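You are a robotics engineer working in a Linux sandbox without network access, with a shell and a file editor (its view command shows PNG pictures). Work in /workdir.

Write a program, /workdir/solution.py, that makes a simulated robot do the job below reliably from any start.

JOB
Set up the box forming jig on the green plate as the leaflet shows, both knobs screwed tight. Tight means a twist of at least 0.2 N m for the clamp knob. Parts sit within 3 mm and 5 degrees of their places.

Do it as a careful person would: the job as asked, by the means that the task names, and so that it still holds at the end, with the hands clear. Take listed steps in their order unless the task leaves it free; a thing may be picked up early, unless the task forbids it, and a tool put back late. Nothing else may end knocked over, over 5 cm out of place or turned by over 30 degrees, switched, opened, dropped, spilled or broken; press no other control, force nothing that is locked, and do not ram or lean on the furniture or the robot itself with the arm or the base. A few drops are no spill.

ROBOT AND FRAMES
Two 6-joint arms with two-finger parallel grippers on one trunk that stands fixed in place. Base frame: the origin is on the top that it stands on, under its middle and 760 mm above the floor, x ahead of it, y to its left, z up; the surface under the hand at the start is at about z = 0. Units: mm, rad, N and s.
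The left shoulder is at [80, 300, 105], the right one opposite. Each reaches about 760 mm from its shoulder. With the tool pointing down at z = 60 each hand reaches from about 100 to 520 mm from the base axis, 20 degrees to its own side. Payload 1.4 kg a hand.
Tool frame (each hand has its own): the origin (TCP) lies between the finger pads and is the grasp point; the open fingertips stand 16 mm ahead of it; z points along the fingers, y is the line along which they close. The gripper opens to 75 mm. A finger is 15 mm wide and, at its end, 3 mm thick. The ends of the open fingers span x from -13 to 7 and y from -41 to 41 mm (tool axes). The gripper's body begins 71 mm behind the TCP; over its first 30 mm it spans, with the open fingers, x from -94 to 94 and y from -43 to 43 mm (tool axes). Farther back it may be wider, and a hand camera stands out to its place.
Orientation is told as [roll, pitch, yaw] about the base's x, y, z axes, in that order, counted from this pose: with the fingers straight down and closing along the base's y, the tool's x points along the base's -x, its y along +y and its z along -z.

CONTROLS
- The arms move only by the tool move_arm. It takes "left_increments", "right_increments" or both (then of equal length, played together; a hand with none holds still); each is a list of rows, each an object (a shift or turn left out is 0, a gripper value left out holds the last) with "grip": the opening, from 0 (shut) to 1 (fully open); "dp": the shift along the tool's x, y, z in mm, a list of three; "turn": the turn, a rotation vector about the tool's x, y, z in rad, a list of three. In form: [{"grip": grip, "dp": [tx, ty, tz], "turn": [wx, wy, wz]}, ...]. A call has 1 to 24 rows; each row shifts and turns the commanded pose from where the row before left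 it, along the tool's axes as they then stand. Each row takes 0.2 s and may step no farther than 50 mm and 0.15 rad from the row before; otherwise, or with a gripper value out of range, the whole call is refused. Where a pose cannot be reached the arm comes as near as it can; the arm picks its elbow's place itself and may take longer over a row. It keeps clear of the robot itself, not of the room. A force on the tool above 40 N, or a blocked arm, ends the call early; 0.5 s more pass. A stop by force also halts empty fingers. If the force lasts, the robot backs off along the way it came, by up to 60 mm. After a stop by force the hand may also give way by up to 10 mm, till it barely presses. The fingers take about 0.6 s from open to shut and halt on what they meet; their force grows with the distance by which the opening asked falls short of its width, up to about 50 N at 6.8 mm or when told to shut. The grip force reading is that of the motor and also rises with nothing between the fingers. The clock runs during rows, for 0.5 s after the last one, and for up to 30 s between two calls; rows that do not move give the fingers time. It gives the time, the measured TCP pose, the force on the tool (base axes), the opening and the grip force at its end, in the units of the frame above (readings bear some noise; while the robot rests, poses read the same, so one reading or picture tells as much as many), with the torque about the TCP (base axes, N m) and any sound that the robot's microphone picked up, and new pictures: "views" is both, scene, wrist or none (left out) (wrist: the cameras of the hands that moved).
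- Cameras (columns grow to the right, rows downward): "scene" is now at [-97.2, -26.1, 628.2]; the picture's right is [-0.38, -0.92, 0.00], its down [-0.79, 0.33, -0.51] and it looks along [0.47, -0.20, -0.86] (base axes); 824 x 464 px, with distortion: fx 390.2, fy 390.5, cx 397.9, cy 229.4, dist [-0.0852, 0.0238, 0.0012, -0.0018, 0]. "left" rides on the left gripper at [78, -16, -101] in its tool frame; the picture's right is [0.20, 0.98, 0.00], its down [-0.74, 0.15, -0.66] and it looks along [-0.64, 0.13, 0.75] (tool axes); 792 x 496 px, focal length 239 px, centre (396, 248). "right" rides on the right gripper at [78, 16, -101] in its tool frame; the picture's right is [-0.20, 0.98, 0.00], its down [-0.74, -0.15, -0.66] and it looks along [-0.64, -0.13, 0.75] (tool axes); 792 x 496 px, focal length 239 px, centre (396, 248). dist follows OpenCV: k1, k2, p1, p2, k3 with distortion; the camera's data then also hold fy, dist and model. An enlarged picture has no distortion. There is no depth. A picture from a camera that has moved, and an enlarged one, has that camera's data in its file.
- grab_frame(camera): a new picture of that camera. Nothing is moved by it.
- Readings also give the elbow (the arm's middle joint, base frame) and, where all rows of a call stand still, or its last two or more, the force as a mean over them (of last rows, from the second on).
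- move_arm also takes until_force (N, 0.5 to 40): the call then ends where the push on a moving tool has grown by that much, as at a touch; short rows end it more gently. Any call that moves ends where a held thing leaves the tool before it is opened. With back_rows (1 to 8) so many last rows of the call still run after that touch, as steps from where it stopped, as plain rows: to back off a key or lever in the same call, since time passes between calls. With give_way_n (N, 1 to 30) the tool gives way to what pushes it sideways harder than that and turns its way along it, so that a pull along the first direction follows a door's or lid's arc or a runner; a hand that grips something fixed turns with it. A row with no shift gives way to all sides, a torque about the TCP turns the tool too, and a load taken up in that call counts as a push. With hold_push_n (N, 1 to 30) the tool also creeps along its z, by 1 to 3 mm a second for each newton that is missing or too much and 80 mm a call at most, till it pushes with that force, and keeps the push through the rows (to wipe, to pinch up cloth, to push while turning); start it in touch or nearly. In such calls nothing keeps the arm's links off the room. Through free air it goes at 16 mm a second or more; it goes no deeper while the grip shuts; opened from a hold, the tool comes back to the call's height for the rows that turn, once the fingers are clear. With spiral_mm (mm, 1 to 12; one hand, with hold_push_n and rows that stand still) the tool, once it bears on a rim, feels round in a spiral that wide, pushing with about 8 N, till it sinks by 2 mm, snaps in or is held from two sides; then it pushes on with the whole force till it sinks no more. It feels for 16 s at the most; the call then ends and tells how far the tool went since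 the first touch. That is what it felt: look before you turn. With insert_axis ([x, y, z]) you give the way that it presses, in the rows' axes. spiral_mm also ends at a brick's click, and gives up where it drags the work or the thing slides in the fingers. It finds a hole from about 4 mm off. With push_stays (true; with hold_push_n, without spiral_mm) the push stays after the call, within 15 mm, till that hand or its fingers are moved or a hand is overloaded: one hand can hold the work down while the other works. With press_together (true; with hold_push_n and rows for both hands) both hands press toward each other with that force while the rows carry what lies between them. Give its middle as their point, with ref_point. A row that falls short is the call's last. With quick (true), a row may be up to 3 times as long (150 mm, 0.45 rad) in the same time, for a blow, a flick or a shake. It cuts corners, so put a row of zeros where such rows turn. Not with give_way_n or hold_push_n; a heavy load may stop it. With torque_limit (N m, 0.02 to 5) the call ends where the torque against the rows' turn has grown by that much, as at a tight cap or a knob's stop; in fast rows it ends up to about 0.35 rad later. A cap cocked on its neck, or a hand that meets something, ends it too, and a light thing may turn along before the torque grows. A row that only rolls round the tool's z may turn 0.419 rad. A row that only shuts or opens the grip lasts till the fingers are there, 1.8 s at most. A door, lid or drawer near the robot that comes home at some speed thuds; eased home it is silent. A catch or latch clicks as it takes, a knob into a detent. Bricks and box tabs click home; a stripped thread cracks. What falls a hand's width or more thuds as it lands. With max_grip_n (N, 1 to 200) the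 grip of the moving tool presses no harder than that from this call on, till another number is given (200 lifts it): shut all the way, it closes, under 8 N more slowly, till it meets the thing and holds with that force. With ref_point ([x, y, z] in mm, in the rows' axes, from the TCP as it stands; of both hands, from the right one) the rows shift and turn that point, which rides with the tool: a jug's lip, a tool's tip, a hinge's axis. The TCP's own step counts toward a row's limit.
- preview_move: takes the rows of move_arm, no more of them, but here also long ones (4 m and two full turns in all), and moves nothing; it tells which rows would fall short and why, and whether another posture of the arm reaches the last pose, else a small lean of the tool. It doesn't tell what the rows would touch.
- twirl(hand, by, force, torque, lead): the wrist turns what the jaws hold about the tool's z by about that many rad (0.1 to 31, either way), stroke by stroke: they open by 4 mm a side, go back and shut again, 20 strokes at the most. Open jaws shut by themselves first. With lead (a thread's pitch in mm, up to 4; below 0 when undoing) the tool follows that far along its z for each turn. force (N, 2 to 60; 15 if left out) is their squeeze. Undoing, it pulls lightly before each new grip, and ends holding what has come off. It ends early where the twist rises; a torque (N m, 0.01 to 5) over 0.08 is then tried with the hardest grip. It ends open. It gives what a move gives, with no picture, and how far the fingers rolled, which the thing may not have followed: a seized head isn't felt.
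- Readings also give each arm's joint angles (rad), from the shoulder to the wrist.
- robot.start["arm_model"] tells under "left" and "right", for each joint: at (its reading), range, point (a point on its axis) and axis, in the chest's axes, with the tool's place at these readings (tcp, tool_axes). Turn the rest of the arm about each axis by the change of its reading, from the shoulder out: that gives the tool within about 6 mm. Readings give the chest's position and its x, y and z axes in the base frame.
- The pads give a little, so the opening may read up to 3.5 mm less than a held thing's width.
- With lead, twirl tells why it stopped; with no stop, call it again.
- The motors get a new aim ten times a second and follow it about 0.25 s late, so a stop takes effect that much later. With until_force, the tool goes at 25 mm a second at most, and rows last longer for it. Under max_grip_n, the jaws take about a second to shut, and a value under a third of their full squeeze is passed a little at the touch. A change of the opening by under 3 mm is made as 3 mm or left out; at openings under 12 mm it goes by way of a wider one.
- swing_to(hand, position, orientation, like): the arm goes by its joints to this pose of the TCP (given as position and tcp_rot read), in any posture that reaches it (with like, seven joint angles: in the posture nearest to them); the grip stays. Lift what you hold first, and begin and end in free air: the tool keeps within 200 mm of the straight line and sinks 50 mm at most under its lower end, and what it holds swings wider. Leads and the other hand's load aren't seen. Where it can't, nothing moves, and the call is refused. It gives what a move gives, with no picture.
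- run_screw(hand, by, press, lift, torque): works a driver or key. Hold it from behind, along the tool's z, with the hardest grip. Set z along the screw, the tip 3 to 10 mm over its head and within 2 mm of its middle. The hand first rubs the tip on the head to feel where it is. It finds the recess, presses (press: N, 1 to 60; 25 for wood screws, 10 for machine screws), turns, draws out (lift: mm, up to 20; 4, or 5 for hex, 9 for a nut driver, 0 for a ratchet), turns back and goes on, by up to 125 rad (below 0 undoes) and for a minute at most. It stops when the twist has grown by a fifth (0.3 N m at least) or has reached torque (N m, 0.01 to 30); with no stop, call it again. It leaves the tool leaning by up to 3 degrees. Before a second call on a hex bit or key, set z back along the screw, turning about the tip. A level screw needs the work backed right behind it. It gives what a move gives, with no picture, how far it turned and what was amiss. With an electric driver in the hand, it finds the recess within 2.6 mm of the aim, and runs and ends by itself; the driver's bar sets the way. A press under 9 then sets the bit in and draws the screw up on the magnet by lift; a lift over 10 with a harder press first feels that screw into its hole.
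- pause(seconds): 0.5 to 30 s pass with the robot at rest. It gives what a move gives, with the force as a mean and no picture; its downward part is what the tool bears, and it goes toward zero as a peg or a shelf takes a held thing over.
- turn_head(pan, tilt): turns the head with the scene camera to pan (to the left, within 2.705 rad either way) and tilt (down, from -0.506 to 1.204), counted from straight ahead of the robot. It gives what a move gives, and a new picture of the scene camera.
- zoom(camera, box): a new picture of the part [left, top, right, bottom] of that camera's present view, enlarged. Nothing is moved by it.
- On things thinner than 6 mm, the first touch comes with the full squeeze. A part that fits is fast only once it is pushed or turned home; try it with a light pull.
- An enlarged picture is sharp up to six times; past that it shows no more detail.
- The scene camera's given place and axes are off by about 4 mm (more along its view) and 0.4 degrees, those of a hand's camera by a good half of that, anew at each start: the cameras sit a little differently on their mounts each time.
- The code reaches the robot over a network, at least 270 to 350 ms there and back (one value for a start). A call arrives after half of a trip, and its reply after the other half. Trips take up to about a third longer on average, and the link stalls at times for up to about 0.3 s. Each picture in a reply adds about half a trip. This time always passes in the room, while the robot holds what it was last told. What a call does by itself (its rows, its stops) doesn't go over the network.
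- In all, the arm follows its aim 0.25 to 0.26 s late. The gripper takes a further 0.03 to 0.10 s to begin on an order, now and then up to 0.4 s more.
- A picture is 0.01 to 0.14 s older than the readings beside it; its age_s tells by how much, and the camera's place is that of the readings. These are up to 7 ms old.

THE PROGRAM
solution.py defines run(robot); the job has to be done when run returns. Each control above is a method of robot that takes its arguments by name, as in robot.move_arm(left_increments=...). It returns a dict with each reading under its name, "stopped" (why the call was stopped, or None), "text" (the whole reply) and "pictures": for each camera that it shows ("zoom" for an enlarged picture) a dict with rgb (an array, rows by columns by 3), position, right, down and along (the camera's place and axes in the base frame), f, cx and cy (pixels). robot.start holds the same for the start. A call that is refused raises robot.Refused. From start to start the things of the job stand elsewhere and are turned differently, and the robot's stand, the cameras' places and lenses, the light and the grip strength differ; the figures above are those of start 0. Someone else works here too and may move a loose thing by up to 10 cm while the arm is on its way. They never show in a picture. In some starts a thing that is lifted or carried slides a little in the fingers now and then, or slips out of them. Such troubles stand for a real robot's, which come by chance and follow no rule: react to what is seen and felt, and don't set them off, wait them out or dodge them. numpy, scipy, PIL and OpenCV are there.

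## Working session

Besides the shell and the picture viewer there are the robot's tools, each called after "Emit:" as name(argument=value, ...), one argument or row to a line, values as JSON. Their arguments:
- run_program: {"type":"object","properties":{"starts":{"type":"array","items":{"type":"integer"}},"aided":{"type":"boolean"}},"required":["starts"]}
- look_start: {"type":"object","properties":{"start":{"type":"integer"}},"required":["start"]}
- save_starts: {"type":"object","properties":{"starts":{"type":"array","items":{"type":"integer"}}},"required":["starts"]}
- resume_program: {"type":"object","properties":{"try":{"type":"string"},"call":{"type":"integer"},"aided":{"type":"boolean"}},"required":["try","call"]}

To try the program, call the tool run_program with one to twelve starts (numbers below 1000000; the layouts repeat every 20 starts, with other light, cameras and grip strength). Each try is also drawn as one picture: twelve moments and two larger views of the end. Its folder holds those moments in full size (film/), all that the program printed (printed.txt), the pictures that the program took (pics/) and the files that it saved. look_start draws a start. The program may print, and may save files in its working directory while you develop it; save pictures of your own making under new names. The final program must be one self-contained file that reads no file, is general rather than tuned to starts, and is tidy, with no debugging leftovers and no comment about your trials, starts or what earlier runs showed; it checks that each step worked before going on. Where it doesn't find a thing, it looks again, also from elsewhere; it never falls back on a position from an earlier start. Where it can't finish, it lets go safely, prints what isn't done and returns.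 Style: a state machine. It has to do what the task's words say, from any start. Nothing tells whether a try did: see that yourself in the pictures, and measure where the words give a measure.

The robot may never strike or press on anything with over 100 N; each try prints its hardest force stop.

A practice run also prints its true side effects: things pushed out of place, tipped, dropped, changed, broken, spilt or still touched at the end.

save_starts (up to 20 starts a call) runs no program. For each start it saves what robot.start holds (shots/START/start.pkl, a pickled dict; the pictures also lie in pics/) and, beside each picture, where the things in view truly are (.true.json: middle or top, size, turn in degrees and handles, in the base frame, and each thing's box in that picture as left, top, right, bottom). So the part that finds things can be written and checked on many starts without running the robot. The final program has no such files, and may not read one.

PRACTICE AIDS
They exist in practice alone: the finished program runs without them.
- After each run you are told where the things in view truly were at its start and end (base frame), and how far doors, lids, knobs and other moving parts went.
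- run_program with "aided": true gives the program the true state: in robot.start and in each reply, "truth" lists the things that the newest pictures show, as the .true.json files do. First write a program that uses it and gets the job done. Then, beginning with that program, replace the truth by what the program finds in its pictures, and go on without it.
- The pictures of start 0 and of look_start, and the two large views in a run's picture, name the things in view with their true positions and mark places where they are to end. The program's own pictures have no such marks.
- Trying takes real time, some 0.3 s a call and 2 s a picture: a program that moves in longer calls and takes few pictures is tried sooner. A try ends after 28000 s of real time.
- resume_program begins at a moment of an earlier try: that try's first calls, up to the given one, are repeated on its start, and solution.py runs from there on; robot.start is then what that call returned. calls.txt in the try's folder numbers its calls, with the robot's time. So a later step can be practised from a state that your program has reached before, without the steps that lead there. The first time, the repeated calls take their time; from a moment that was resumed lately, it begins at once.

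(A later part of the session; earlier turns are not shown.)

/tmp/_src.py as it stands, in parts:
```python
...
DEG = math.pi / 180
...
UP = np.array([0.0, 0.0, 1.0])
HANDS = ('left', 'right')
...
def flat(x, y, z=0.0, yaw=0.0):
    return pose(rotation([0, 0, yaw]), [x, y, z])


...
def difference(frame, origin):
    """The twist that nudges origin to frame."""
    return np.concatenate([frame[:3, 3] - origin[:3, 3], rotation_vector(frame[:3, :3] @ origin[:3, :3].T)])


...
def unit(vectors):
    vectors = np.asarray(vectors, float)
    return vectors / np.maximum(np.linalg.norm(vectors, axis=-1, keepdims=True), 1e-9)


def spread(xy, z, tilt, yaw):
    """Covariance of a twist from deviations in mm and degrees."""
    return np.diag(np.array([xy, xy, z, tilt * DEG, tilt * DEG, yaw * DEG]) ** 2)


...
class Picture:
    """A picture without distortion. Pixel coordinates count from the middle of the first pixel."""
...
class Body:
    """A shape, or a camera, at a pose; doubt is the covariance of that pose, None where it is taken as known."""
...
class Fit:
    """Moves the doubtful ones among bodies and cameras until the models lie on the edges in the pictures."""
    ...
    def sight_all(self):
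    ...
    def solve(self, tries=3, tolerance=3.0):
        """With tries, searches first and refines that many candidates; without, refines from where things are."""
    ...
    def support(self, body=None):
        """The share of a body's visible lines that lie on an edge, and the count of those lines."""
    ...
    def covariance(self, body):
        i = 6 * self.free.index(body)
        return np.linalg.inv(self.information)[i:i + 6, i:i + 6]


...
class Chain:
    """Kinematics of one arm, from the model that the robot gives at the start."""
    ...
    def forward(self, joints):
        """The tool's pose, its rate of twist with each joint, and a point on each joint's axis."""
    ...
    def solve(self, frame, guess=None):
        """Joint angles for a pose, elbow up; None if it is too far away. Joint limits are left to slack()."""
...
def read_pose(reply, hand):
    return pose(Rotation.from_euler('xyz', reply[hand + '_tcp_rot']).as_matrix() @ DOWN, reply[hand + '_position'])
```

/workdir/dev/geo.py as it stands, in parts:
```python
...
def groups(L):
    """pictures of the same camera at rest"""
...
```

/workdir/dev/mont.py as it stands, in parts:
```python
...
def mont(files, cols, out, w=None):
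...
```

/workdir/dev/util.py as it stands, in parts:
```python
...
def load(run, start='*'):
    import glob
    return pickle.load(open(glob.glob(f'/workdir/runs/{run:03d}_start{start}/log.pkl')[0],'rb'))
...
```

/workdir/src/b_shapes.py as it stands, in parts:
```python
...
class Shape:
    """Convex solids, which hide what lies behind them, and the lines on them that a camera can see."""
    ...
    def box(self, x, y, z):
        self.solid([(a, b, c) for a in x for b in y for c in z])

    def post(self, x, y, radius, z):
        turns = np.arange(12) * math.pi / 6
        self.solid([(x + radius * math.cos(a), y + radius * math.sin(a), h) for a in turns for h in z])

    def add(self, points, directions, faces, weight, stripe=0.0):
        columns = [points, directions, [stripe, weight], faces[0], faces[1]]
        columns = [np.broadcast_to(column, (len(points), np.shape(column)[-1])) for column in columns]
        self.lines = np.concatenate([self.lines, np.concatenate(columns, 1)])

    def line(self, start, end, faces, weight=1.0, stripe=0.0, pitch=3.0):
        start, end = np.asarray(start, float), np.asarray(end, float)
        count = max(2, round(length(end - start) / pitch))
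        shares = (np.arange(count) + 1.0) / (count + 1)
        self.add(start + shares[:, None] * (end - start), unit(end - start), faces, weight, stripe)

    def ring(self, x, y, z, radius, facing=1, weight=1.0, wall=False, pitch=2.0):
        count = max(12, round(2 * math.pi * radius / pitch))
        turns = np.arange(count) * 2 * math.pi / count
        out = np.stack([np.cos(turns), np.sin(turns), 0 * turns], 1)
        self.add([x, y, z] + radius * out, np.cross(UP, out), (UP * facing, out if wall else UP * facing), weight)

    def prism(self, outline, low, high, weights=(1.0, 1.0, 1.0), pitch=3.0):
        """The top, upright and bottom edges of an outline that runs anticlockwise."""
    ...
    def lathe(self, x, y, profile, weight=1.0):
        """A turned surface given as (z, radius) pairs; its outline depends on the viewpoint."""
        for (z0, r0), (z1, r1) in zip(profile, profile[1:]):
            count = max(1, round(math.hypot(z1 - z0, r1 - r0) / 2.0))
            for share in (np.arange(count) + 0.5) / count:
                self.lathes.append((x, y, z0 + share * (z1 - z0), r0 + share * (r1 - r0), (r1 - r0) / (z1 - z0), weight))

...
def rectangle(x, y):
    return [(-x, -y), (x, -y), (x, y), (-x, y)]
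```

View /workdir/start0/pics/000_scene.png

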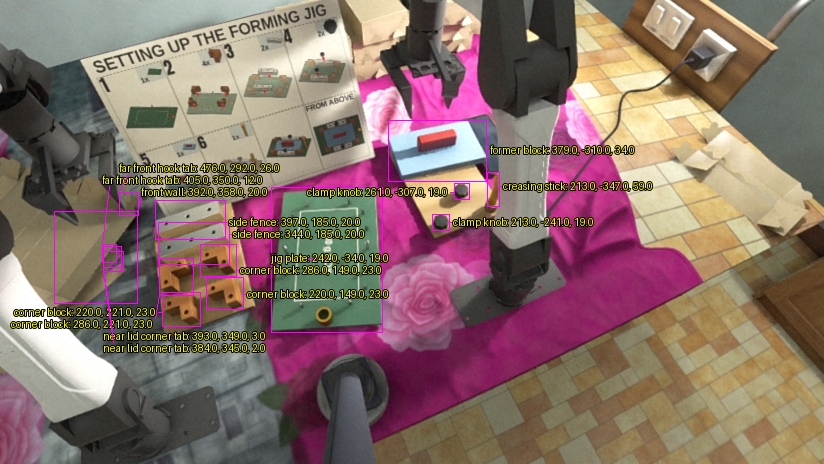

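```bash
cd /workdir; cat >> src/b_shapes.py <<'EOF'


PLATE_TOP, BLOCK_TOP, FENCE_TOP = 8.0, 30.0, 24.0
PINS = [(a * x, b * y) for x, y in ((75, 65), (100, 40), (40, 71)) for a in (-1, 1) for b in (-1, 1)]
STUDS = [(0, -71), (0, 71)]
SOCKET = (123.6, 0)
PIN_TOP, STUD_TOP, SOCKET_TOP = 22.6, 38.5, 32.6


def plate_shape():
    shape = Shape()
    shape.box((-137, 137), (-90, 90), (0, PLATE_TOP - 0.5))
    shape.prism(rectangle(136.8, 89.7), 0, PLATE_TOP - 0.7, (0.5, 0, 0), pitch=6)
    marks = [(x, y, PLATE_TOP) for x, y in rectangle(88.7, 53.7)]
    for start, end in zip(marks, marks[1:] + marks[:1]):
        shape.line(start, end, (UP, UP), 1.5, stripe=1.5)
    shape.post(*SOCKET, 12, (PLATE_TOP, SOCKET_TOP - 0.3))
    shape.ring(*SOCKET, SOCKET_TOP, 12.05, wall=True)
    shape.ring(*SOCKET, SOCKET_TOP, 8.6)
    for places, top in ((PINS, PIN_TOP), (STUDS, STUD_TOP)):
        for x, y in places:
            shape.ring(x, y, top, 1.95)
            shape.lathe(x, y, [(PLATE_TOP + 2, 2.85), (top - 5, 2.85)], 0.5)
    return shape


def block_shape():
    shape = Shape()
    shape.box((-21.7, 21.7), (4.3, 21.7), (0, BLOCK_TOP - 0.3))
    shape.box((4.3, 21.7), (-21.7, 21.7), (0, BLOCK_TOP - 0.3))
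    outer, inner = 21.76, 4.2
    outline = [(outer, -outer), (outer, outer), (-outer, outer), (-outer, inner), (inner, inner), (inner, -outer)]
    shape.prism(outline, 0, BLOCK_TOP, (1, 0.7, 0.5), pitch=2.5)
    for x, y in ((-12, 13), (13, -12)):
        shape.ring(x, y, BLOCK_TOP, 3.75)
    return shape


def fence_shape():
    shape = Shape()
    shape.box((-57.7, 57.7), (-14.7, 14.7), (0, FENCE_TOP - 0.3))
    shape.prism(rectangle(57.9, 14.82), 0, FENCE_TOP - 0.2, (1, 0.5, 0.3))
    for x in (-40, 0, 40):
        shape.ring(x, 0, FENCE_TOP, 3.73)
    return shape


def knob_shape():
    shape = Shape()
    shape.post(0, 0, 12, (8, 20))
    shape.post(0, 0, 8, (0, 8))
    turns = np.arange(48) * math.pi / 24
    radius = 12.92 + 0.6 * np.cos(8 * turns)
    out = np.stack([np.cos(turns), np.sin(turns), 0 * turns], 1)
    way = unit(np.cross(UP, out) * radius[:, None] - out * (4.8 * np.sin(8 * turns))[:, None])
    for z, facing, weight in ((20.2, 1, 1.0), (7.5, -1, 0.7)):
        shape.add(out * radius[:, None] + UP * z, way, (UP * facing, np.cross(way, UP)), weight)
    shape.lathe(0, 0, [(0, 8.6), (8, 8.6)])
    shape.ring(0, 0, 0, 8.6, -1, wall=True)
    return shape


def former_shape():
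    shape = Shape()
    shape.box((-88.5, 88.5), (-53.5, 53.5), (0, 18.8))
    shape.prism(rectangle(88.7, 53.6), 0, 19.2, (1, 0.5, 0.5), pitch=4)
    shape.box((-37, 37), (-9.4, 9.4), (19, 49))
    shape.prism(rectangle(37.4, 9.7), 19.5, 49.4, (0.6, 0.3, 0.6), pitch=4)
    return shape


def stick_shape():
    shape = Shape()
    shape.post(0, 0, 7, (2, 76))
    shape.post(0, 0, 9.3, (76, 98))
    shape.lathe(0, 0, [(6, 7.75), (70, 7.75), (74, 9.1), (77, 10.1), (94, 10.3), (97, 10), (99.5, 7.9), (101, 5.9),
                       (103.3, 0.1)])
    return shape


SHAPES = {'plate': plate_shape(), 'block': block_shape(), 'fence': fence_shape(), 'knob': knob_shape(),
          'former': former_shape(), 'stick': stick_shape()}
EOF
cat > dev/e1.py <<'EOF'
from geo import *
import pickle
out={}
for run,st in((4,1),(4,4),(4,5),(3,12)):
    L=load(run,st); pl=[t for t in L[0][2]['truth'] if t['name']=='jig plate'][0]
    P=flat(*pl['centre'][:2],0,pl['yaw']*DEG)
    ch={h:Chain(L[0][2],h) for h in HANDS}
    rows=[]
    prev={h:[np.array(L[0][2][h+'_joint angles'])] for h in HANDS}
    hist={}
    for i,(n,k,r) in enumerate(L):
        for h in HANDS:
            if n=='move_arm' and h+'_increments' in k: prev[h].append(np.array(r[h+'_joint angles']))
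        hist[i]={h:list(prev[h][-3:]) for h in HANDS}
    for g in groups(L):
        h=g['cam']
        if h=='scene': continue
        pic=Picture(g['pics'][0])
        if pic.f>300: continue
        cam=Body(None,pic.told,spread(8,8,2.5,2.5)); b=Body(SHAPES['plate'],P)
        f=Fit([(pic,cam)],[b])
        f.sight_all()
        if not f.sights or len(f.sights[0].lines)<250: continue
        f.solve()
        su=f.support()
        if su[0]<0.5: continue
        rows.append(dict(i=g['i'],h=h,told=pic.told,true=cam.pose,cov=f.covariance(cam),read=read_pose(g['read'],h),q=np.array(g['read'][h+'_joint angles']),hist=hist[g['i']][h],sup=su,force=g['read'][h+'_ft_force'],torque=g['read'][h+'_wrist_torque']))
    print(run,st,len(rows))
    out[st]=dict(rows=rows,start={k:v for k,v in L[0][2].items() if k!='pictures'})
pickle.dump(out,open('cams.pkl','wb'))
for st in (1,4):
  for r in out[st]['rows']:
    d=difference(r['true'],r['told']); sd=np.sqrt(np.diag(r['cov']))
    print(st,r['i'],r['h'][0],r['q'].round(2),d[:3].round(1),(d[3:]/DEG).round(2),sd[:3].max().round(2),(sd[3:].max()/DEG).round(2))
EOF
cd dev; time python e1.py
```

```text
4 1 45
4 4 27
4 5 28
3 12 19
1 4 r [0.81 0.28 0.   1.56 1.3  1.57 0.54] [ 2.5 -6.6 -7.2] [-0.95 -0.28  4.  ] 0.5 0.12
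1 6 r [ 0.62  0.21  0.    1.66  1.27  1.57 -0.11] [ 6.4 -4.8 -5.7] [-0.75 -0.05  4.11] 0.48 0.14
1 8 r [0.94 0.53 0.   1.3  1.3  1.57 0.5 ] [ 4.6 -6.8 -8. ] [-0.93 -0.42  3.98] 0.31 0.1
1 10 r [0.81 0.17 0.   1.83 1.15 1.57 1.06] [-2.7 -6.7 -8.3] [-0.99 -0.31  4.12] 0.41 0.11
1 14 r [0.9  0.08 0.   1.88 1.19 1.57 1.87] [-7.8 -2.3 -9.7] [-1.19 -0.13  4.22] 0.4 0.12
1 16 r [0.83 0.63 0.   1.1  1.42 1.57 1.09] [-2.5 -6.7 -8.7] [-1.04 -0.1   4.12] 0.43 0.12
1 18 r [ 0.82  0.55  0.    1.24  1.36  1.57 -0.69] [10.6  0.6 -6.1] [-0.7   0.11  4.  ] 0.67 0.19
1 20 r [ 1.13  0.51  0.    1.27  1.36  1.57 -0.5 ] [ 9.4  2.4 -7. ] [-0.89 -0.44  3.93] 0.78 0.23
1 22 r [ 0.79  0.05  0.    1.87  1.23  1.57 -0.61] [ 9.4 -0.1 -5.7] [-0.57 -0.2   4.12] 0.49 0.14
1 24 r [ 0.71  0.44  0.    1.46  1.24  1.57 -0.4 ] [ 9.2 -2.  -5.9] [-0.72  0.1   4.15] 0.48 0.14
1 26 r [0.57 0.28 0.   1.57 1.29 1.57 1.  ] [-4.4 -6.  -7.7] [-0.84 -0.01  4.21] 0.66 0.19
1 28 r [0.43 0.27 0.   1.58 1.3  1.57 1.03] [-5.3 -5.2 -7.3] [-0.73  0.19  4.15] 0.74 0.21
1 30 r [0.68 0.16 0.   1.73 1.25 1.57 1.23] [-4.8 -5.7 -8. ] [-0.99 -0.1   4.02] 0.44 0.14
1 34 r [0.65 0.21 0.   1.85 1.09 1.57 0.64] [-0.3 -7.  -7.3] [-0.85 -0.19  4.16] 0.27 0.09
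1 40 r [0.61 0.12 0.   1.95 1.08 1.57 1.9 ] [-7.7 -0.6 -8.4] [-1.    0.16  3.94] 0.52 0.16
1 44 r [ 0.78  0.23  0.    1.82  1.09  1.57 -0.78] [10.8  0.7 -5.5] [-0.61  0.14  3.89] 0.32 0.12
1 48 r [0.65 0.52 0.   1.42 1.2  1.57 0.35] [ 2.5 -6.7 -7.2] [-0.75 -0.2   4.19] 0.37 0.12
1 53 r [0.77 0.43 0.   1.53 1.19 1.57 0.37] [ 3.8 -6.9 -7.2] [-0.86 -0.22  4.04] 0.29 0.1
1 56 r [0.77 0.42 0.   1.53 1.19 1.57 0.36] [ 3.9 -6.9 -7.1] [-0.88 -0.23  4.06] 0.29 0.1
1 59 r [0.77 0.42 0.   1.53 1.19 1.57 0.37] [ 4.3 -7.  -7.3] [-0.88 -0.2   4.  ] 0.28 0.1
1 62 r [0.77 0.42 0.   1.54 1.19 1.57 0.36] [ 3.8 -6.6 -7.3] [-0.89 -0.22  4.1 ] 0.28 0.1
1 78 r [0.18 0.03 0.   1.76 1.36 1.57 0.18] [-0.5 -6.2 -4.9] [-0.62  0.18  4.11] 0.55 0.14
1 82 r [ 0.69 -0.18  0.    2.13  1.2   1.57 -0.51] [ 9.2 -2.1 -5.3] [-0.52 -0.1   3.89] 0.72 0.14
1 85 r [ 0.47 -0.17  0.    2.2   1.11  1.57  0.46] [-0.1 -6.7 -6.4] [-0.75 -0.14  4.09] 0.37 0.09
1 89 r [0.25 0.04 0.   1.75 1.36 1.57 0.25] [-0.3 -6.3 -5.3] [-0.67  0.04  4.16] 0.5 0.12
1 94 r [-0.09  0.27  0.    1.66  1.22  1.57 -0.58] [ 5.  -6.7 -5.5] [-0.01  0.47  3.92] 0.61 0.15
1 101 l [0.98 0.39 0.   1.5  1.25 1.57 1.19] [-3.3  3.6 -8.4] [ 0.73 -0.75 -2.88] 0.39 0.1
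1 103 l [ 1.09  0.41  0.    1.42  1.32  1.57 -0.84] [ 6.3 -4.7 -4.7] [ 1.16 -0.88 -2.8 ] 0.59 0.15
1 105 l [ 0.88  0.54  0.    1.21  1.39  1.57 -0.2 ] [ 5.   0.3 -4.6] [ 0.98 -0.46 -3.07] 0.57 0.15
1 107 l [0.8  0.5  0.   1.29 1.36 1.57 0.2 ] [ 2.8  2.9 -5. ] [ 0.9  -0.26 -3.1 ] 0.52 0.14
1 109 l [ 1.21  0.56  0.    1.27  1.3   1.57 -0.71] [ 6.8 -4.7 -5.8] [ 1.28 -1.02 -2.78] 0.43 0.13
1 111 l [0.84 0.34 0.   1.64 1.17 1.57 1.09] [-2.9  4.1 -7.1] [ 0.52 -0.65 -2.83] 0.29 0.09
1 113 l [1.01 0.51 0.   1.36 1.26 1.57 1.64] [-5.5  2.4 -9.4] [ 0.66 -0.83 -2.88] 0.34 0.11
1 115 l [0.77 0.32 0.   1.56 1.26 1.57 0.87] [-3.   3.7 -6.2] [ 0.7  -0.49 -3.03] 0.32 0.1
1 117 l [0.94 0.63 0.   1.14 1.37 1.57 1.92] [-6.3  0.4 -8.7] [ 0.64 -0.8  -2.81] 0.39 0.12
1 119 l [ 0.96  0.3   0.    1.56  1.29  1.57 -0.14] [ 5.5  1.  -4.8] [ 0.99 -0.57 -2.85] 0.86 0.21
1 121 l [0.84 0.66 0.   1.13 1.35 1.57 1.7 ] [-6.8  1.2 -8. ] [ 0.54 -0.69 -2.99] 0.51 0.15
1 123 l [0.94 0.52 0.   1.4  1.23 1.57 0.15] [ 4.8  3.2 -5.8] [ 1.02 -0.43 -2.82] 0.33 0.11
1 125 l [ 1.09  0.7   0.    1.08  1.36  1.57 -0.5 ] [ 7.3 -2.2 -6.3] [ 1.2  -0.83 -2.78] 0.49 0.15
1 127 l [0.83 0.54 0.   1.27 1.34 1.57 0.63] [-0.7  3.6 -6.7] [ 0.8  -0.42 -3.11] 0.35 0.11
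1 131 l [0.94 0.79 0.   0.95 1.4  1.57 0.55] [ 2.3  4.4 -7.7] [ 0.92 -0.55 -2.85] 0.29 0.1
1 134 l [0.94 0.8  0.   0.93 1.41 1.57 0.55] [ 2.   4.  -7.8] [ 0.93 -0.52 -2.87] 0.28 0.1
1 137 l [0.94 0.8  0.   0.94 1.41 1.57 0.55] [ 2.4  4.1 -7.8] [ 0.96 -0.47 -2.86] 0.28 0.1
1 140 l [0.94 0.8  0.   0.94 1.41 1.57 0.55] [ 2.2  4.  -7.8] [ 0.92 -0.51 -2.88] 0.28 0.1
1 144 l [0.48 0.22 0.   1.81 1.12 1.57 0.49] [-1.1  5.8 -3.7] [ 0.3  -0.22 -3.  ] 0.78 0.25
4 4 r [0.88 0.13 0.   1.73 1.27 1.57 0.61] [ 9.7 -9.1  2.6] [-2.79  3.55 -1.16] 0.8 0.2
4 6 r [ 0.67  0.04  0.    1.85  1.25  1.57 -0.06] [ 6.6 -6.8  3.9] [-1.96  3.8  -1.09] 0.52 0.15
4 8 r [1.02 0.39 0.   1.52 1.23 1.57 0.58] [ 10.4 -10.    2.2] [-3.48  3.06 -1.24] 0.46 0.13
4 10 r [0.9  0.02 0.   2.   1.13 1.57 1.14] [ 10.4 -10.4  -1.1] [-2.84  3.43 -0.94] 0.45 0.13
4 12 r [0.76 0.51 0.   1.29 1.34 1.57 0.96] [ 9.6 -7.6  0.5] [-2.27  3.82 -1.03] 0.64 0.19
4 14 r [1.08 0.28 0.   1.63 1.24 1.57 1.86] [ 13.8 -12.7  -8.9] [-3.46  2.82 -1.28] 0.55 0.14
4 16 r [0.88 0.44 0.   1.39 1.31 1.57 1.15] [10.1 -8.8 -1.8] [-2.89  3.46 -1.07] 0.43 0.12
4 18 r [ 0.89  0.39  0.    1.48  1.27  1.57 -0.62] [  7.1 -11.    2.2] [-3.1   3.36 -1.3 ] 0.4 0.12
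4 20 r [ 1.22  0.38  0.    1.46  1.3   1.57 -0.41] [  8.6 -13.4   1.9] [-4.23  2.08 -1.21] 0.61 0.16
4 24 r [ 0.76  0.28  0.    1.68  1.18  1.57 -0.35] [ 6.6 -8.3  3.5] [-2.46  3.71 -1.03] 0.38 0.11
4 26 r [0.93 0.7  0.   1.07 1.37 1.57 0.39] [ 9.2 -9.1  2.7] [-3.29  3.42 -1.14] 0.48 0.15
4 28 r [0.62 0.19 0.   1.72 1.23 1.57 1.73] [10.4 -9.3 -5.7] [-1.57  4.01 -1.08] 0.42 0.13
4 30 r [0.61 0.12 0.   1.77 1.26 1.57 1.05] [10.1 -7.9  0.4] [-1.35  4.04 -1.14] 0.67 0.17
4 37 l [1.1  0.35 0.   1.56 1.24 1.57 1.31] [  7.6  -2.1 -13.5] [ 3.95 -1.91  2.36] 0.45 0.13
4 39 l [ 1.21  0.39  0.    1.46  1.31  1.57 -0.72] [0.  4.  1.2] [ 4.01 -2.01  2.61] 0.51 0.12
4 41 l [ 1.    0.48  0.    1.31  1.35  1.57 -0.09] [-0.3 -1.9 -1.4] [ 3.91 -1.14  2.34] 0.46 0.11
4 43 l [ 1.2   0.8   0.    0.92  1.42  1.57 -0.47] [ 0.8  2.4 -0.8] [ 4.07 -1.81  2.62] 0.3 0.1
4 45 l [0.78 0.57 0.   1.17 1.41 1.57 1.11] [  6.2  -3.2 -10. ] [ 3.93 -0.57  2.26] 0.83 0.25
4 47 l [0.91 0.43 0.   1.4  1.33 1.57 0.32] [ 2.6 -3.2 -4.3] [ 3.93 -0.92  2.56] 0.43 0.11
4 49 l [ 1.32  0.57  0.    1.27  1.3   1.57 -0.6 ] [ 1.4  4.3 -0.1] [ 3.96 -2.34  2.55] 0.31 0.1
4 51 l [0.97 0.28 0.   1.72 1.15 1.57 1.21] [  7.4  -1.8 -11.3] [ 3.99 -1.28  2.3 ] 0.4 0.13
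4 53 l [1.13 0.47 0.   1.43 1.24 1.57 1.76] [ 11.4  -0.1 -15.7] [ 3.89 -2.    2.53] 0.35 0.12
4 55 l [0.9  0.24 0.   1.66 1.24 1.57 1.  ] [  5.8  -2.5 -10. ] [ 3.81 -1.08  2.36] 0.55 0.15
4 57 l [ 1.09  0.26  0.    1.6   1.28  1.57 -0.  ] [ 1.7 -0.5 -2.3] [ 3.82 -1.52  2.54] 0.54 0.13
4 59 l [0.94 0.58 0.   1.26 1.3  1.57 1.8 ] [  9.9   0.3 -14.7] [ 4.   -1.21  2.4 ] 0.38 0.14
4 61 l [1.05 0.47 0.   1.47 1.2  1.57 0.27] [ 3.2 -1.7 -4.4] [ 4.   -1.41  2.55] 0.32 0.1
4 63 l [ 1.19  0.67  0.    1.12  1.34  1.57 -0.4 ] [ 0.5  1.7 -0.6] [ 4.06 -1.81  2.6 ] 0.33 0.1
real	0m20.549s
user	0m37.681s
sys	0m0.999s
```

```bash
cd /workdir/dev; cat > e2.py <<'EOF'
from geo import *
import pickle
D=pickle.load(open('cams.pkl','rb'))
np.set_printoptions(linewidth=200,suppress=True)
J=[0,1,3,4,5,6]
def feats(ch,r,use):
    q=r['q'][J]; T,rates,pts=ch.forward(q)
    cam=r['told']; lever=cam[:3,3]-T[:3,3]
    A=rates.copy(); A[:3]+=np.cross(rates[3:].T,lever).T
    cols=[];sd=[];names=[]
    if 'off' in use: cols+=list(A.T); sd+=[2.5*DEG]*6; names+=['o%d'%i for i in range(6)]
    if 'mount' in use:
        R=r['read'][:3,:3]
        for i in range(3): cols.append(np.r_[R[:,i],0,0,0]); sd.append(2.0); names.append('m%d'%i)
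        for i in range(3): cols.append(np.r_[0,0,0,R[:,i]]); sd.append(0.3*DEG); names.append('r%d'%i)
    if 'sag' in use:
        tau=rates[2]  # dz/dq
        for i in (1,2,3): cols.append(-A[:,i]*tau[i]/400); sd.append(1*DEG); names.append('s%d'%i)
    if 'gain' in use:
        for i in range(6): cols.append(A[:,i]*(q[i]-ch.rest[i])); sd.append(1*DEG); names.append('g%d'%i)
    if 'lash' in use:
        hq=r['hist']; 
        dq=(hq[-1]-hq[-2])[J] if len(hq)>1 else np.zeros(6)
        for i in range(6): cols.append(A[:,i]*np.tanh(dq[i]/0.02)); sd.append(0.3*DEG); names.append('l%d'%i)
    if 'base' in use:
        for i in range(3): e=np.eye(3)[i]; cols.append(np.r_[e,0,0,0]); sd.append(2); names.append('b%d'%i)
        for i in range(2): e=np.eye(3)[i]; cols.append(np.r_[np.cross(e,cam[:3,3]-ch.points[0]),e]); sd.append(0.5*DEG); names.append('br%d'%i)
    return np.array(cols).T,np.array(sd),names
def fitit(ch,rows,use,show=False):
    F=[feats(ch,r,use) for r in rows]; sd=F[0][1]
    H=np.diag(1/sd**2); g=0
    E=[difference(r['true'],r['told']) for r in rows]
    for (A,_,_),r,e in zip(F,rows,E):
        W=np.linalg.inv(r['cov']+spread(0.15,0.15,0.03,0.03)); H=H+A.T@W@A; g=g+A.T@W@e
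    x=np.linalg.solve(H,g); C=np.linalg.inv(H)
    res=[];chi=[]
    for (A,_,_),r,e in zip(F,rows,E):
        v=e-A@x; chi.append(v@np.linalg.solve(r['cov']+spread(0.15,0.15,0.03,0.03),v)/6)
        lever=r['read'][:3,3]-r['told'][:3,3]; lever[2]-=30
        res.append(np.r_[v[:3]+np.cross(v[3:],lever),v[3:]/DEG])
    print('  ',use,'rms',np.sqrt((np.array(res)**2).mean(0)).round(2),'chi',np.mean(chi).round(2))
    if show: print('     ',' '.join(f'{n}={v/(1 if n[0] in "mb" and n[1]!="r" else DEG):.2f}±{e/(1 if n[0] in "mb" and n[1]!="r" else DEG):.2f}' for n,v,e in zip(F[0][2],x,np.sqrt(np.diag(C)))))
if __name__=='__main__':
  for st,d in D.items():
    for h in HANDS:
        rows=[r for r in d['rows'] if r['h']==h]
        if len(rows)<8: continue
        ch=Chain(d['start'],h); print(st,h,len(rows))
        fitit(ch,rows,['off']); fitit(ch,rows,['off','mount']); fitit(ch,rows,['off','mount','sag']);fitit(ch,rows,['off','mount','sag','gain']); fitit(ch,rows,['off','mount','sag','lash'],True); fitit(ch,rows,['off','mount','sag','lash','base','gain'])
EOF
python e2.py
```

```text
1 left 19
   ['off'] rms [1.11 0.6  0.84 0.29 0.36 0.14] chi 15.25
   ['off', 'mount'] rms [0.94 0.66 0.85 0.19 0.39 0.12] chi 10.75
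   ['off', 'mount', 'sag'] rms [0.93 0.6  0.88 0.19 0.34 0.12] chi 10.22
   ['off', 'mount', 'sag', 'gain'] rms [0.77 0.44 0.87 0.17 0.33 0.11] chi 7.4
   ['off', 'mount', 'sag', 'lash'] rms [0.81 0.35 0.77 0.17 0.29 0.08] chi 7.18
      o0=0.35±0.02 o1=0.97±0.10 o2=0.55±0.21 o3=-0.69±0.16 o4=0.98±0.03 o5=-2.60±0.28 m0=0.49±0.14 m1=1.31±0.61 m2=-1.68±0.73 r0=0.26±0.04 r1=0.16±0.03 r2=0.01±0.28 s1=0.07±0.08 s2=-0.71±0.26 s3=0.94±0.41 l0=-0.11±0.01 l1=0.09±0.02 l2=0.00±0.02 l3=-0.01±0.01 l4=-0.39±0.10 l5=0.02±0.01
   ['off', 'mount', 'sag', 'lash', 'base', 'gain'] rms [0.28 0.24 0.17 0.05 0.1  0.06] chi 1.21
1 right 26
   ['off'] rms [0.88 1.07 0.77 0.17 0.32 0.1 ] chi 10.33
   ['off', 'mount'] rms [0.66 0.83 0.57 0.14 0.23 0.1 ] chi 6.16
   ['off', 'mount', 'sag'] rms [0.65 0.84 0.53 0.15 0.25 0.1 ] chi 5.87
   ['off', 'mount', 'sag', 'gain'] rms [0.51 0.53 0.54 0.13 0.22 0.14] chi 3.82
   ['off', 'mount', 'sag', 'lash'] rms [0.56 0.78 0.51 0.13 0.24 0.06] chi 4.4
      o0=0.10±0.02 o1=1.05±0.08 o2=-1.33±0.16 o3=0.77±0.12 o4=0.38±0.03 o5=-3.87±0.28 m0=-0.29±0.13 m1=-0.46±0.61 m2=6.56±0.51 r0=0.10±0.03 r1=-0.28±0.03 r2=-0.09±0.28 s1=-0.19±0.07 s2=0.63±0.26 s3=-0.33±0.37 l0=-0.11±0.01 l1=0.01±0.01 l2=0.03±0.01 l3=0.00±0.01 l4=0.08±0.07 l5=-0.01±0.01
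   ['off', 'mount', 'sag', 'lash', 'base', 'gain'] rms [0.26 0.26 0.25 0.07 0.1  0.06] chi 0.9
4 left 14
   ['off'] rms [0.95 1.65 1.1  0.25 0.25 0.16] chi 24.68
   ['off', 'mount'] rms [0.98 1.19 1.16 0.16 0.2  0.13] chi 16.71
   ['off', 'mount', 'sag'] rms [0.95 0.97 0.95 0.16 0.16 0.12] chi 12.35
   ['off', 'mount', 'sag', 'gain'] rms [0.72 0.72 0.94 0.14 0.15 0.11] chi 8.87
   ['off', 'mount', 'sag', 'lash'] rms [0.63 0.63 0.67 0.15 0.11 0.08] chi 5.81
      o0=-0.40±0.02 o1=2.80±0.12 o2=0.98±0.23 o3=1.01±0.19 o4=3.46±0.04 o5=2.01±0.28 m0=-0.03±0.15 m1=-1.41±0.62 m2=-6.28±0.85 r0=0.40±0.04 r1=0.05±0.04 r2=-0.01±0.28 s1=-1.11±0.10 s2=-1.30±0.28 s3=4.36±0.49 l0=-0.16±0.01 l1=0.01±0.02 l2=-0.14±0.02 l3=-0.11±0.01 l4=0.07±0.07 l5=0.00±0.02
   ['off', 'mount', 'sag', 'lash', 'base', 'gain'] rms [0.31 0.2  0.2  0.07 0.06 0.05] chi 0.8
4 right 13
   ['off'] rms [1.84 3.35 1.48 0.4  0.17 0.26] chi 69.83
   ['off', 'mount'] rms [1.8  3.31 1.05 0.36 0.18 0.24] chi 63.04
   ['off', 'mount', 'sag'] rms [1.76 3.3  0.91 0.37 0.17 0.23] chi 62.16
   ['off', 'mount', 'sag', 'gain'] rms [1.78 3.05 0.94 0.42 0.21 0.23] chi 55.03
   ['off', 'mount', 'sag', 'lash'] rms [1.66 3.02 0.78 0.46 0.22 0.2 ] chi 52.92
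      o0=-2.25±0.03 o1=2.01±0.14 o2=-1.91±0.30 o3=4.85±0.25 o4=-0.23±0.04 o5=-1.04±0.28 m0=-2.30±0.18 m1=0.99±0.62 m2=4.57±1.10 r0=-0.21±0.04 r1=0.86±0.04 r2=0.13±0.28 s1=-0.87±0.14 s2=0.04±0.38 s3=3.52±0.46 l0=-0.11±0.01 l1=-0.18±0.02 l2=-0.23±0.01 l3=-0.07±0.01 l4=0.80±0.06 l5=-0.07±0.02
   ['off', 'mount', 'sag', 'lash', 'base', 'gain'] rms [0.28 0.21 0.21 0.1  0.06 0.06] chi 0.79
5 left 14
   ['off'] rms [0.83 0.7  0.85 0.29 0.18 0.11] chi 10.41
   ['off', 'mount'] rms [0.57 0.35 0.8  0.1  0.14 0.11] chi 5.09
   ['off', 'mount', 'sag'] rms [0.56 0.36 0.7  0.09 0.11 0.11] chi 4.47
   ['off', 'mount', 'sag', 'gain'] rms [0.44 0.26 0.69 0.08 0.12 0.11] chi 3.28
   ['off', 'mount', 'sag', 'lash'] rms [0.26 0.21 0.68 0.1  0.12 0.05] chi 1.91
      o0=0.48±0.02 o1=-0.55±0.17 o2=1.51±0.36 o3=-0.41±0.27 o4=1.44±0.03 o5=0.86±0.28 m0=-0.42±0.14 m1=-0.28±0.61 m2=1.18±1.21 r0=-0.13±0.03 r1=-0.26±0.03 r2=0.01±0.28 s1=0.90±0.16 s2=-1.78±0.41 s3=1.46±0.49 l0=-0.10±0.01 l1=-0.02±0.02 l2=-0.03±0.02 l3=-0.02±0.02 l4=-0.14±0.06 l5=-0.03±0.02
   ['off', 'mount', 'sag', 'lash', 'base', 'gain'] rms [0.23 0.2  0.29 0.05 0.09 0.04] chi 0.62
5 right 14
   ['off'] rms [0.69 1.9  1.41 0.17 0.11 0.12] chi 24.58
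   ['off', 'mount'] rms [0.61 1.61 1.04 0.2  0.24 0.12] chi 15.6
   ['off', 'mount', 'sag'] rms [0.44 1.61 0.72 0.19 0.22 0.12] chi 13.63
   ['off', 'mount', 'sag', 'gain'] rms [0.61 1.06 0.7  0.19 0.2  0.18] chi 8.94
   ['off', 'mount', 'sag', 'lash'] rms [0.6  1.24 0.71 0.2  0.18 0.12] chi 9.99
      o0=-1.09±0.03 o1=1.87±0.12 o2=-0.47±0.29 o3=0.74±0.25 o4=-0.03±0.04 o5=1.04±0.28 m0=-1.97±0.15 m1=0.59±0.62 m2=-2.98±1.15 r0=-0.03±0.04 r1=0.30±0.03 r2=0.00±0.28 s1=-0.80±0.11 s2=0.81±0.35 s3=0.67±0.46 l0=-0.15±0.01 l1=-0.02±0.02 l2=0.06±0.01 l3=0.09±0.02 l4=0.23±0.06 l5=-0.04±0.02
   ['off', 'mount', 'sag', 'lash', 'base', 'gain'] rms [0.16 0.16 0.21 0.04 0.07 0.04] chi 0.42
12 right 17
   ['off'] rms [1.69 2.66 0.66 0.27 0.24 0.21] chi 48.1
   ['off', 'mount'] rms [1.16 2.74 0.99 0.22 0.34 0.21] chi 41.61
   ['off', 'mount', 'sag'] rms [1.07 2.78 0.67 0.22 0.39 0.21] chi 39.49
   ['off', 'mount', 'sag', 'gain'] rms [0.73 1.36 0.65 0.23 0.26 0.39] chi 25.42
   ['off', 'mount', 'sag', 'lash'] rms [1.01 2.62 0.55 0.23 0.36 0.15] chi 34.66
      o0=-0.58±0.02 o1=2.98±0.18 o2=-2.00±0.17 o3=0.37±0.14 o4=1.65±0.03 o5=0.12±0.28 m0=1.03±0.14 m1=-0.43±0.61 m2=-8.73±0.51 r0=-0.13±0.03 r1=-0.08±0.03 r2=0.09±0.28 s1=-1.39±0.24 s2=3.04±0.37 s3=-3.79±0.48 l0=-0.29±0.01 l1=-0.06±0.02 l2=-0.06±0.02 l3=-0.06±0.03 l4=0.83±0.06 l5=0.03±0.02
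   ['off', 'mount', 'sag', 'lash', 'base', 'gain'] rms [0.4  0.41 0.27 0.07 0.15 0.12] chi 2.63
```

```bash
cd /workdir/dev; cat > e3.py <<'EOF'
from e2 import *
for st,d in D.items():
    for h in HANDS:
        rows=[r for r in d['rows'] if r['h']==h]
        if len(rows)<8: continue
        ch=Chain(d['start'],h); print(st,h,len(rows))
        fitit(ch,rows,['off','mount','base']); fitit(ch,rows,['off','mount','base','sag']);fitit(ch,rows,['off','mount','base','gain']); fitit(ch,rows,['off','mount','base','lash'],True)
EOF
python e3.py
```

```text
1 left 19
   ['off', 'mount', 'base'] rms [0.42 0.4  0.25 0.08 0.06 0.11] chi 2.8
   ['off', 'mount', 'base', 'sag'] rms [0.36 0.4  0.2  0.07 0.12 0.11] chi 2.25
   ['off', 'mount', 'base', 'gain'] rms [0.35 0.39 0.17 0.05 0.1  0.08] chi 1.93
   ['off', 'mount', 'base', 'lash'] rms [0.32 0.23 0.19 0.07 0.08 0.06] chi 1.4
      o0=-0.28±0.06 o1=1.29±0.19 o2=0.19±0.15 o3=-0.60±0.17 o4=-0.11±0.06 o5=-3.18±0.29 m0=0.17±0.14 m1=1.00±0.61 m2=0.68±1.46 r0=0.14±0.04 r1=0.24±0.03 r2=0.01±0.28 l0=-0.09±0.01 l1=-0.03±0.02 l2=-0.02±0.02 l3=0.00±0.01 l4=0.03±0.11 l5=-0.01±0.01 b0=-0.51±0.38 b1=-1.41±0.27 b2=-0.29±1.45 br0=0.26±0.14 br1=-1.42±0.10
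1 right 26
   ['off', 'mount', 'base'] rms [0.27 0.38 0.27 0.08 0.11 0.1 ] chi 1.67
   ['off', 'mount', 'base', 'sag'] rms [0.27 0.37 0.26 0.07 0.1  0.1 ] chi 1.57
   ['off', 'mount', 'base', 'gain'] rms [0.28 0.38 0.24 0.07 0.1  0.09] chi 1.47
   ['off', 'mount', 'base', 'lash'] rms [0.25 0.28 0.27 0.07 0.11 0.06] chi 1.0
      o0=-0.03±0.03 o1=0.57±0.09 o2=-0.37±0.11 o3=0.73±0.11 o4=0.13±0.04 o5=-4.02±0.29 m0=-0.42±0.13 m1=-0.68±0.61 m2=4.12±1.43 r0=0.07±0.03 r1=-0.27±0.03 r2=-0.05±0.28 l0=-0.08±0.01 l1=0.01±0.01 l2=0.01±0.01 l3=0.00±0.01 l4=0.06±0.07 l5=-0.00±0.01 b0=1.71±0.19 b1=1.90±0.14 b2=-3.43±1.42 br0=-0.16±0.06 br1=-0.53±0.05
4 left 14
   ['off', 'mount', 'base'] rms [0.51 0.32 0.39 0.1  0.07 0.12] chi 3.16
   ['off', 'mount', 'base', 'sag'] rms [0.48 0.28 0.19 0.09 0.04 0.12] chi 2.42
   ['off', 'mount', 'base', 'gain'] rms [0.46 0.25 0.36 0.07 0.04 0.08] chi 2.1
   ['off', 'mount', 'base', 'lash'] rms [0.32 0.24 0.37 0.07 0.06 0.05] chi 1.21
      o0=0.11±0.07 o1=1.26±0.21 o2=0.35±0.19 o3=1.94±0.20 o4=2.20±0.07 o5=2.52±0.29 m0=-0.73±0.15 m1=-0.52±0.62 m2=1.07±1.49 r0=0.27±0.03 r1=-0.10±0.04 r2=-0.01±0.28 l0=-0.10±0.01 l1=-0.04±0.02 l2=-0.02±0.02 l3=-0.02±0.01 l4=-0.23±0.07 l5=-0.05±0.02 b0=8.55±0.47 b1=-1.30±0.33 b2=-0.90±1.49 br0=0.03±0.16 br1=-1.37±0.10
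4 right 13
   ['off', 'mount', 'base'] rms [0.37 0.42 0.23 0.09 0.07 0.1 ] chi 1.98
   ['off', 'mount', 'base', 'sag'] rms [0.37 0.36 0.2  0.09 0.05 0.1 ] chi 1.59
   ['off', 'mount', 'base', 'gain'] rms [0.38 0.38 0.19 0.08 0.06 0.09] chi 1.62
   ['off', 'mount', 'base', 'lash'] rms [0.27 0.29 0.22 0.1  0.06 0.05] chi 1.07
      o0=0.20±0.05 o1=0.53±0.19 o2=0.34±0.25 o3=3.83±0.26 o4=-1.37±0.06 o5=1.31±0.29 m0=-0.78±0.17 m1=0.23±0.62 m2=2.12±1.54 r0=-0.04±0.04 r1=0.20±0.04 r2=0.04±0.28 l0=-0.09±0.01 l1=0.00±0.02 l2=0.01±0.01 l3=0.00±0.02 l4=0.03±0.07 l5=-0.04±0.02 b0=18.93±0.32 b1=-6.44±0.29 b2=-1.16±1.50 br0=-0.11±0.12 br1=-0.75±0.11
5 left 14
   ['off', 'mount', 'base'] rms [0.58 0.34 0.4  0.07 0.08 0.11] chi 3.29
   ['off', 'mount', 'base', 'sag'] rms [0.56 0.29 0.39 0.07 0.09 0.11] chi 2.95
   ['off', 'mount', 'base', 'gain'] rms [0.53 0.32 0.37 0.06 0.1  0.1 ] chi 2.64
   ['off', 'mount', 'base', 'lash'] rms [0.23 0.22 0.32 0.05 0.08 0.04] chi 0.67
      o0=0.14±0.09 o1=0.80±0.34 o2=0.13±0.30 o3=-0.27±0.30 o4=0.58±0.08 o5=0.56±0.30 m0=-0.37±0.14 m1=-0.49±0.61 m2=1.51±1.59 r0=-0.25±0.03 r1=-0.31±0.04 r2=0.02±0.28 l0=-0.10±0.01 l1=-0.01±0.02 l2=-0.00±0.02 l3=-0.02±0.02 l4=0.03±0.07 l5=-0.04±0.02 b0=-0.00±0.66 b1=0.38±0.43 b2=-0.78±1.57 br0=0.13±0.25 br1=-0.98±0.15
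5 right 14
   ['off', 'mount', 'base'] rms [0.25 0.28 0.27 0.06 0.09 0.08] chi 1.1
   ['off', 'mount', 'base', 'sag'] rms [0.24 0.22 0.25 0.05 0.06 0.08] chi 0.87
   ['off', 'mount', 'base', 'gain'] rms [0.23 0.18 0.23 0.04 0.08 0.06] chi 0.74
   ['off', 'mount', 'base', 'lash'] rms [0.16 0.19 0.22 0.04 0.09 0.04] chi 0.53
      o0=-0.33±0.05 o1=0.69±0.20 o2=0.82±0.26 o3=1.10±0.27 o4=-0.63±0.06 o5=1.65±0.29 m0=-1.57±0.15 m1=0.03±0.62 m2=0.59±1.54 r0=-0.08±0.04 r1=0.10±0.03 r2=0.04±0.28 l0=-0.08±0.01 l1=-0.00±0.02 l2=0.02±0.01 l3=0.03±0.02 l4=-0.04±0.07 l5=-0.02±0.02 b0=8.61±0.31 b1=-0.75±0.28 b2=-0.24±1.54 br0=-0.03±0.12 br1=-0.85±0.14
12 right 17
   ['off', 'mount', 'base'] rms [0.5  0.55 0.38 0.09 0.14 0.21] chi 5.36
   ['off', 'mount', 'base', 'sag'] rms [0.5  0.54 0.3  0.08 0.17 0.21] chi 5.22
   ['off', 'mount', 'base', 'gain'] rms [0.51 0.52 0.37 0.08 0.13 0.2 ] chi 5.04
   ['off', 'mount', 'base', 'lash'] rms [0.4  0.45 0.36 0.07 0.13 0.12] chi 2.94
      o0=0.37±0.07 o1=0.62±0.11 o2=0.37±0.12 o3=2.07±0.14 o4=1.32±0.05 o5=1.07±0.29 m0=0.77±0.13 m1=-1.33±0.61 m2=0.17±1.39 r0=0.04±0.03 r1=0.11±0.04 r2=0.11±0.28 l0=-0.17±0.01 l1=-0.03±0.02 l2=-0.03±0.02 l3=-0.07±0.03 l4=0.14±0.07 l5=-0.08±0.02 b0=10.38±0.23 b1=0.13±0.28 b2=-0.82±1.43 br0=0.20±0.07 br1=-1.17±0.07
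```

```bash
cd /workdir/dev; python - <<'EOF'
from geo import *
L=load(4,1)
for i,(n,k,r) in enumerate(L):
    if n in('grab_frame',) and k['camera']=='scene': print(i,n,k)
ims=[L[0][2]['pictures']['scene']['rgb'],L[0][2]['pictures']['left']['rgb'],L[150][2]['pictures']['left']['rgb'],L[0][2]['pictures']['right']['rgb']]
mont([i[...,::-1] for i in ims],2,'/workdir/out/a.png')
EOF
```

```text
66 grab_frame {'camera': 'scene'}
71 grab_frame {'camera': 'scene'}
```

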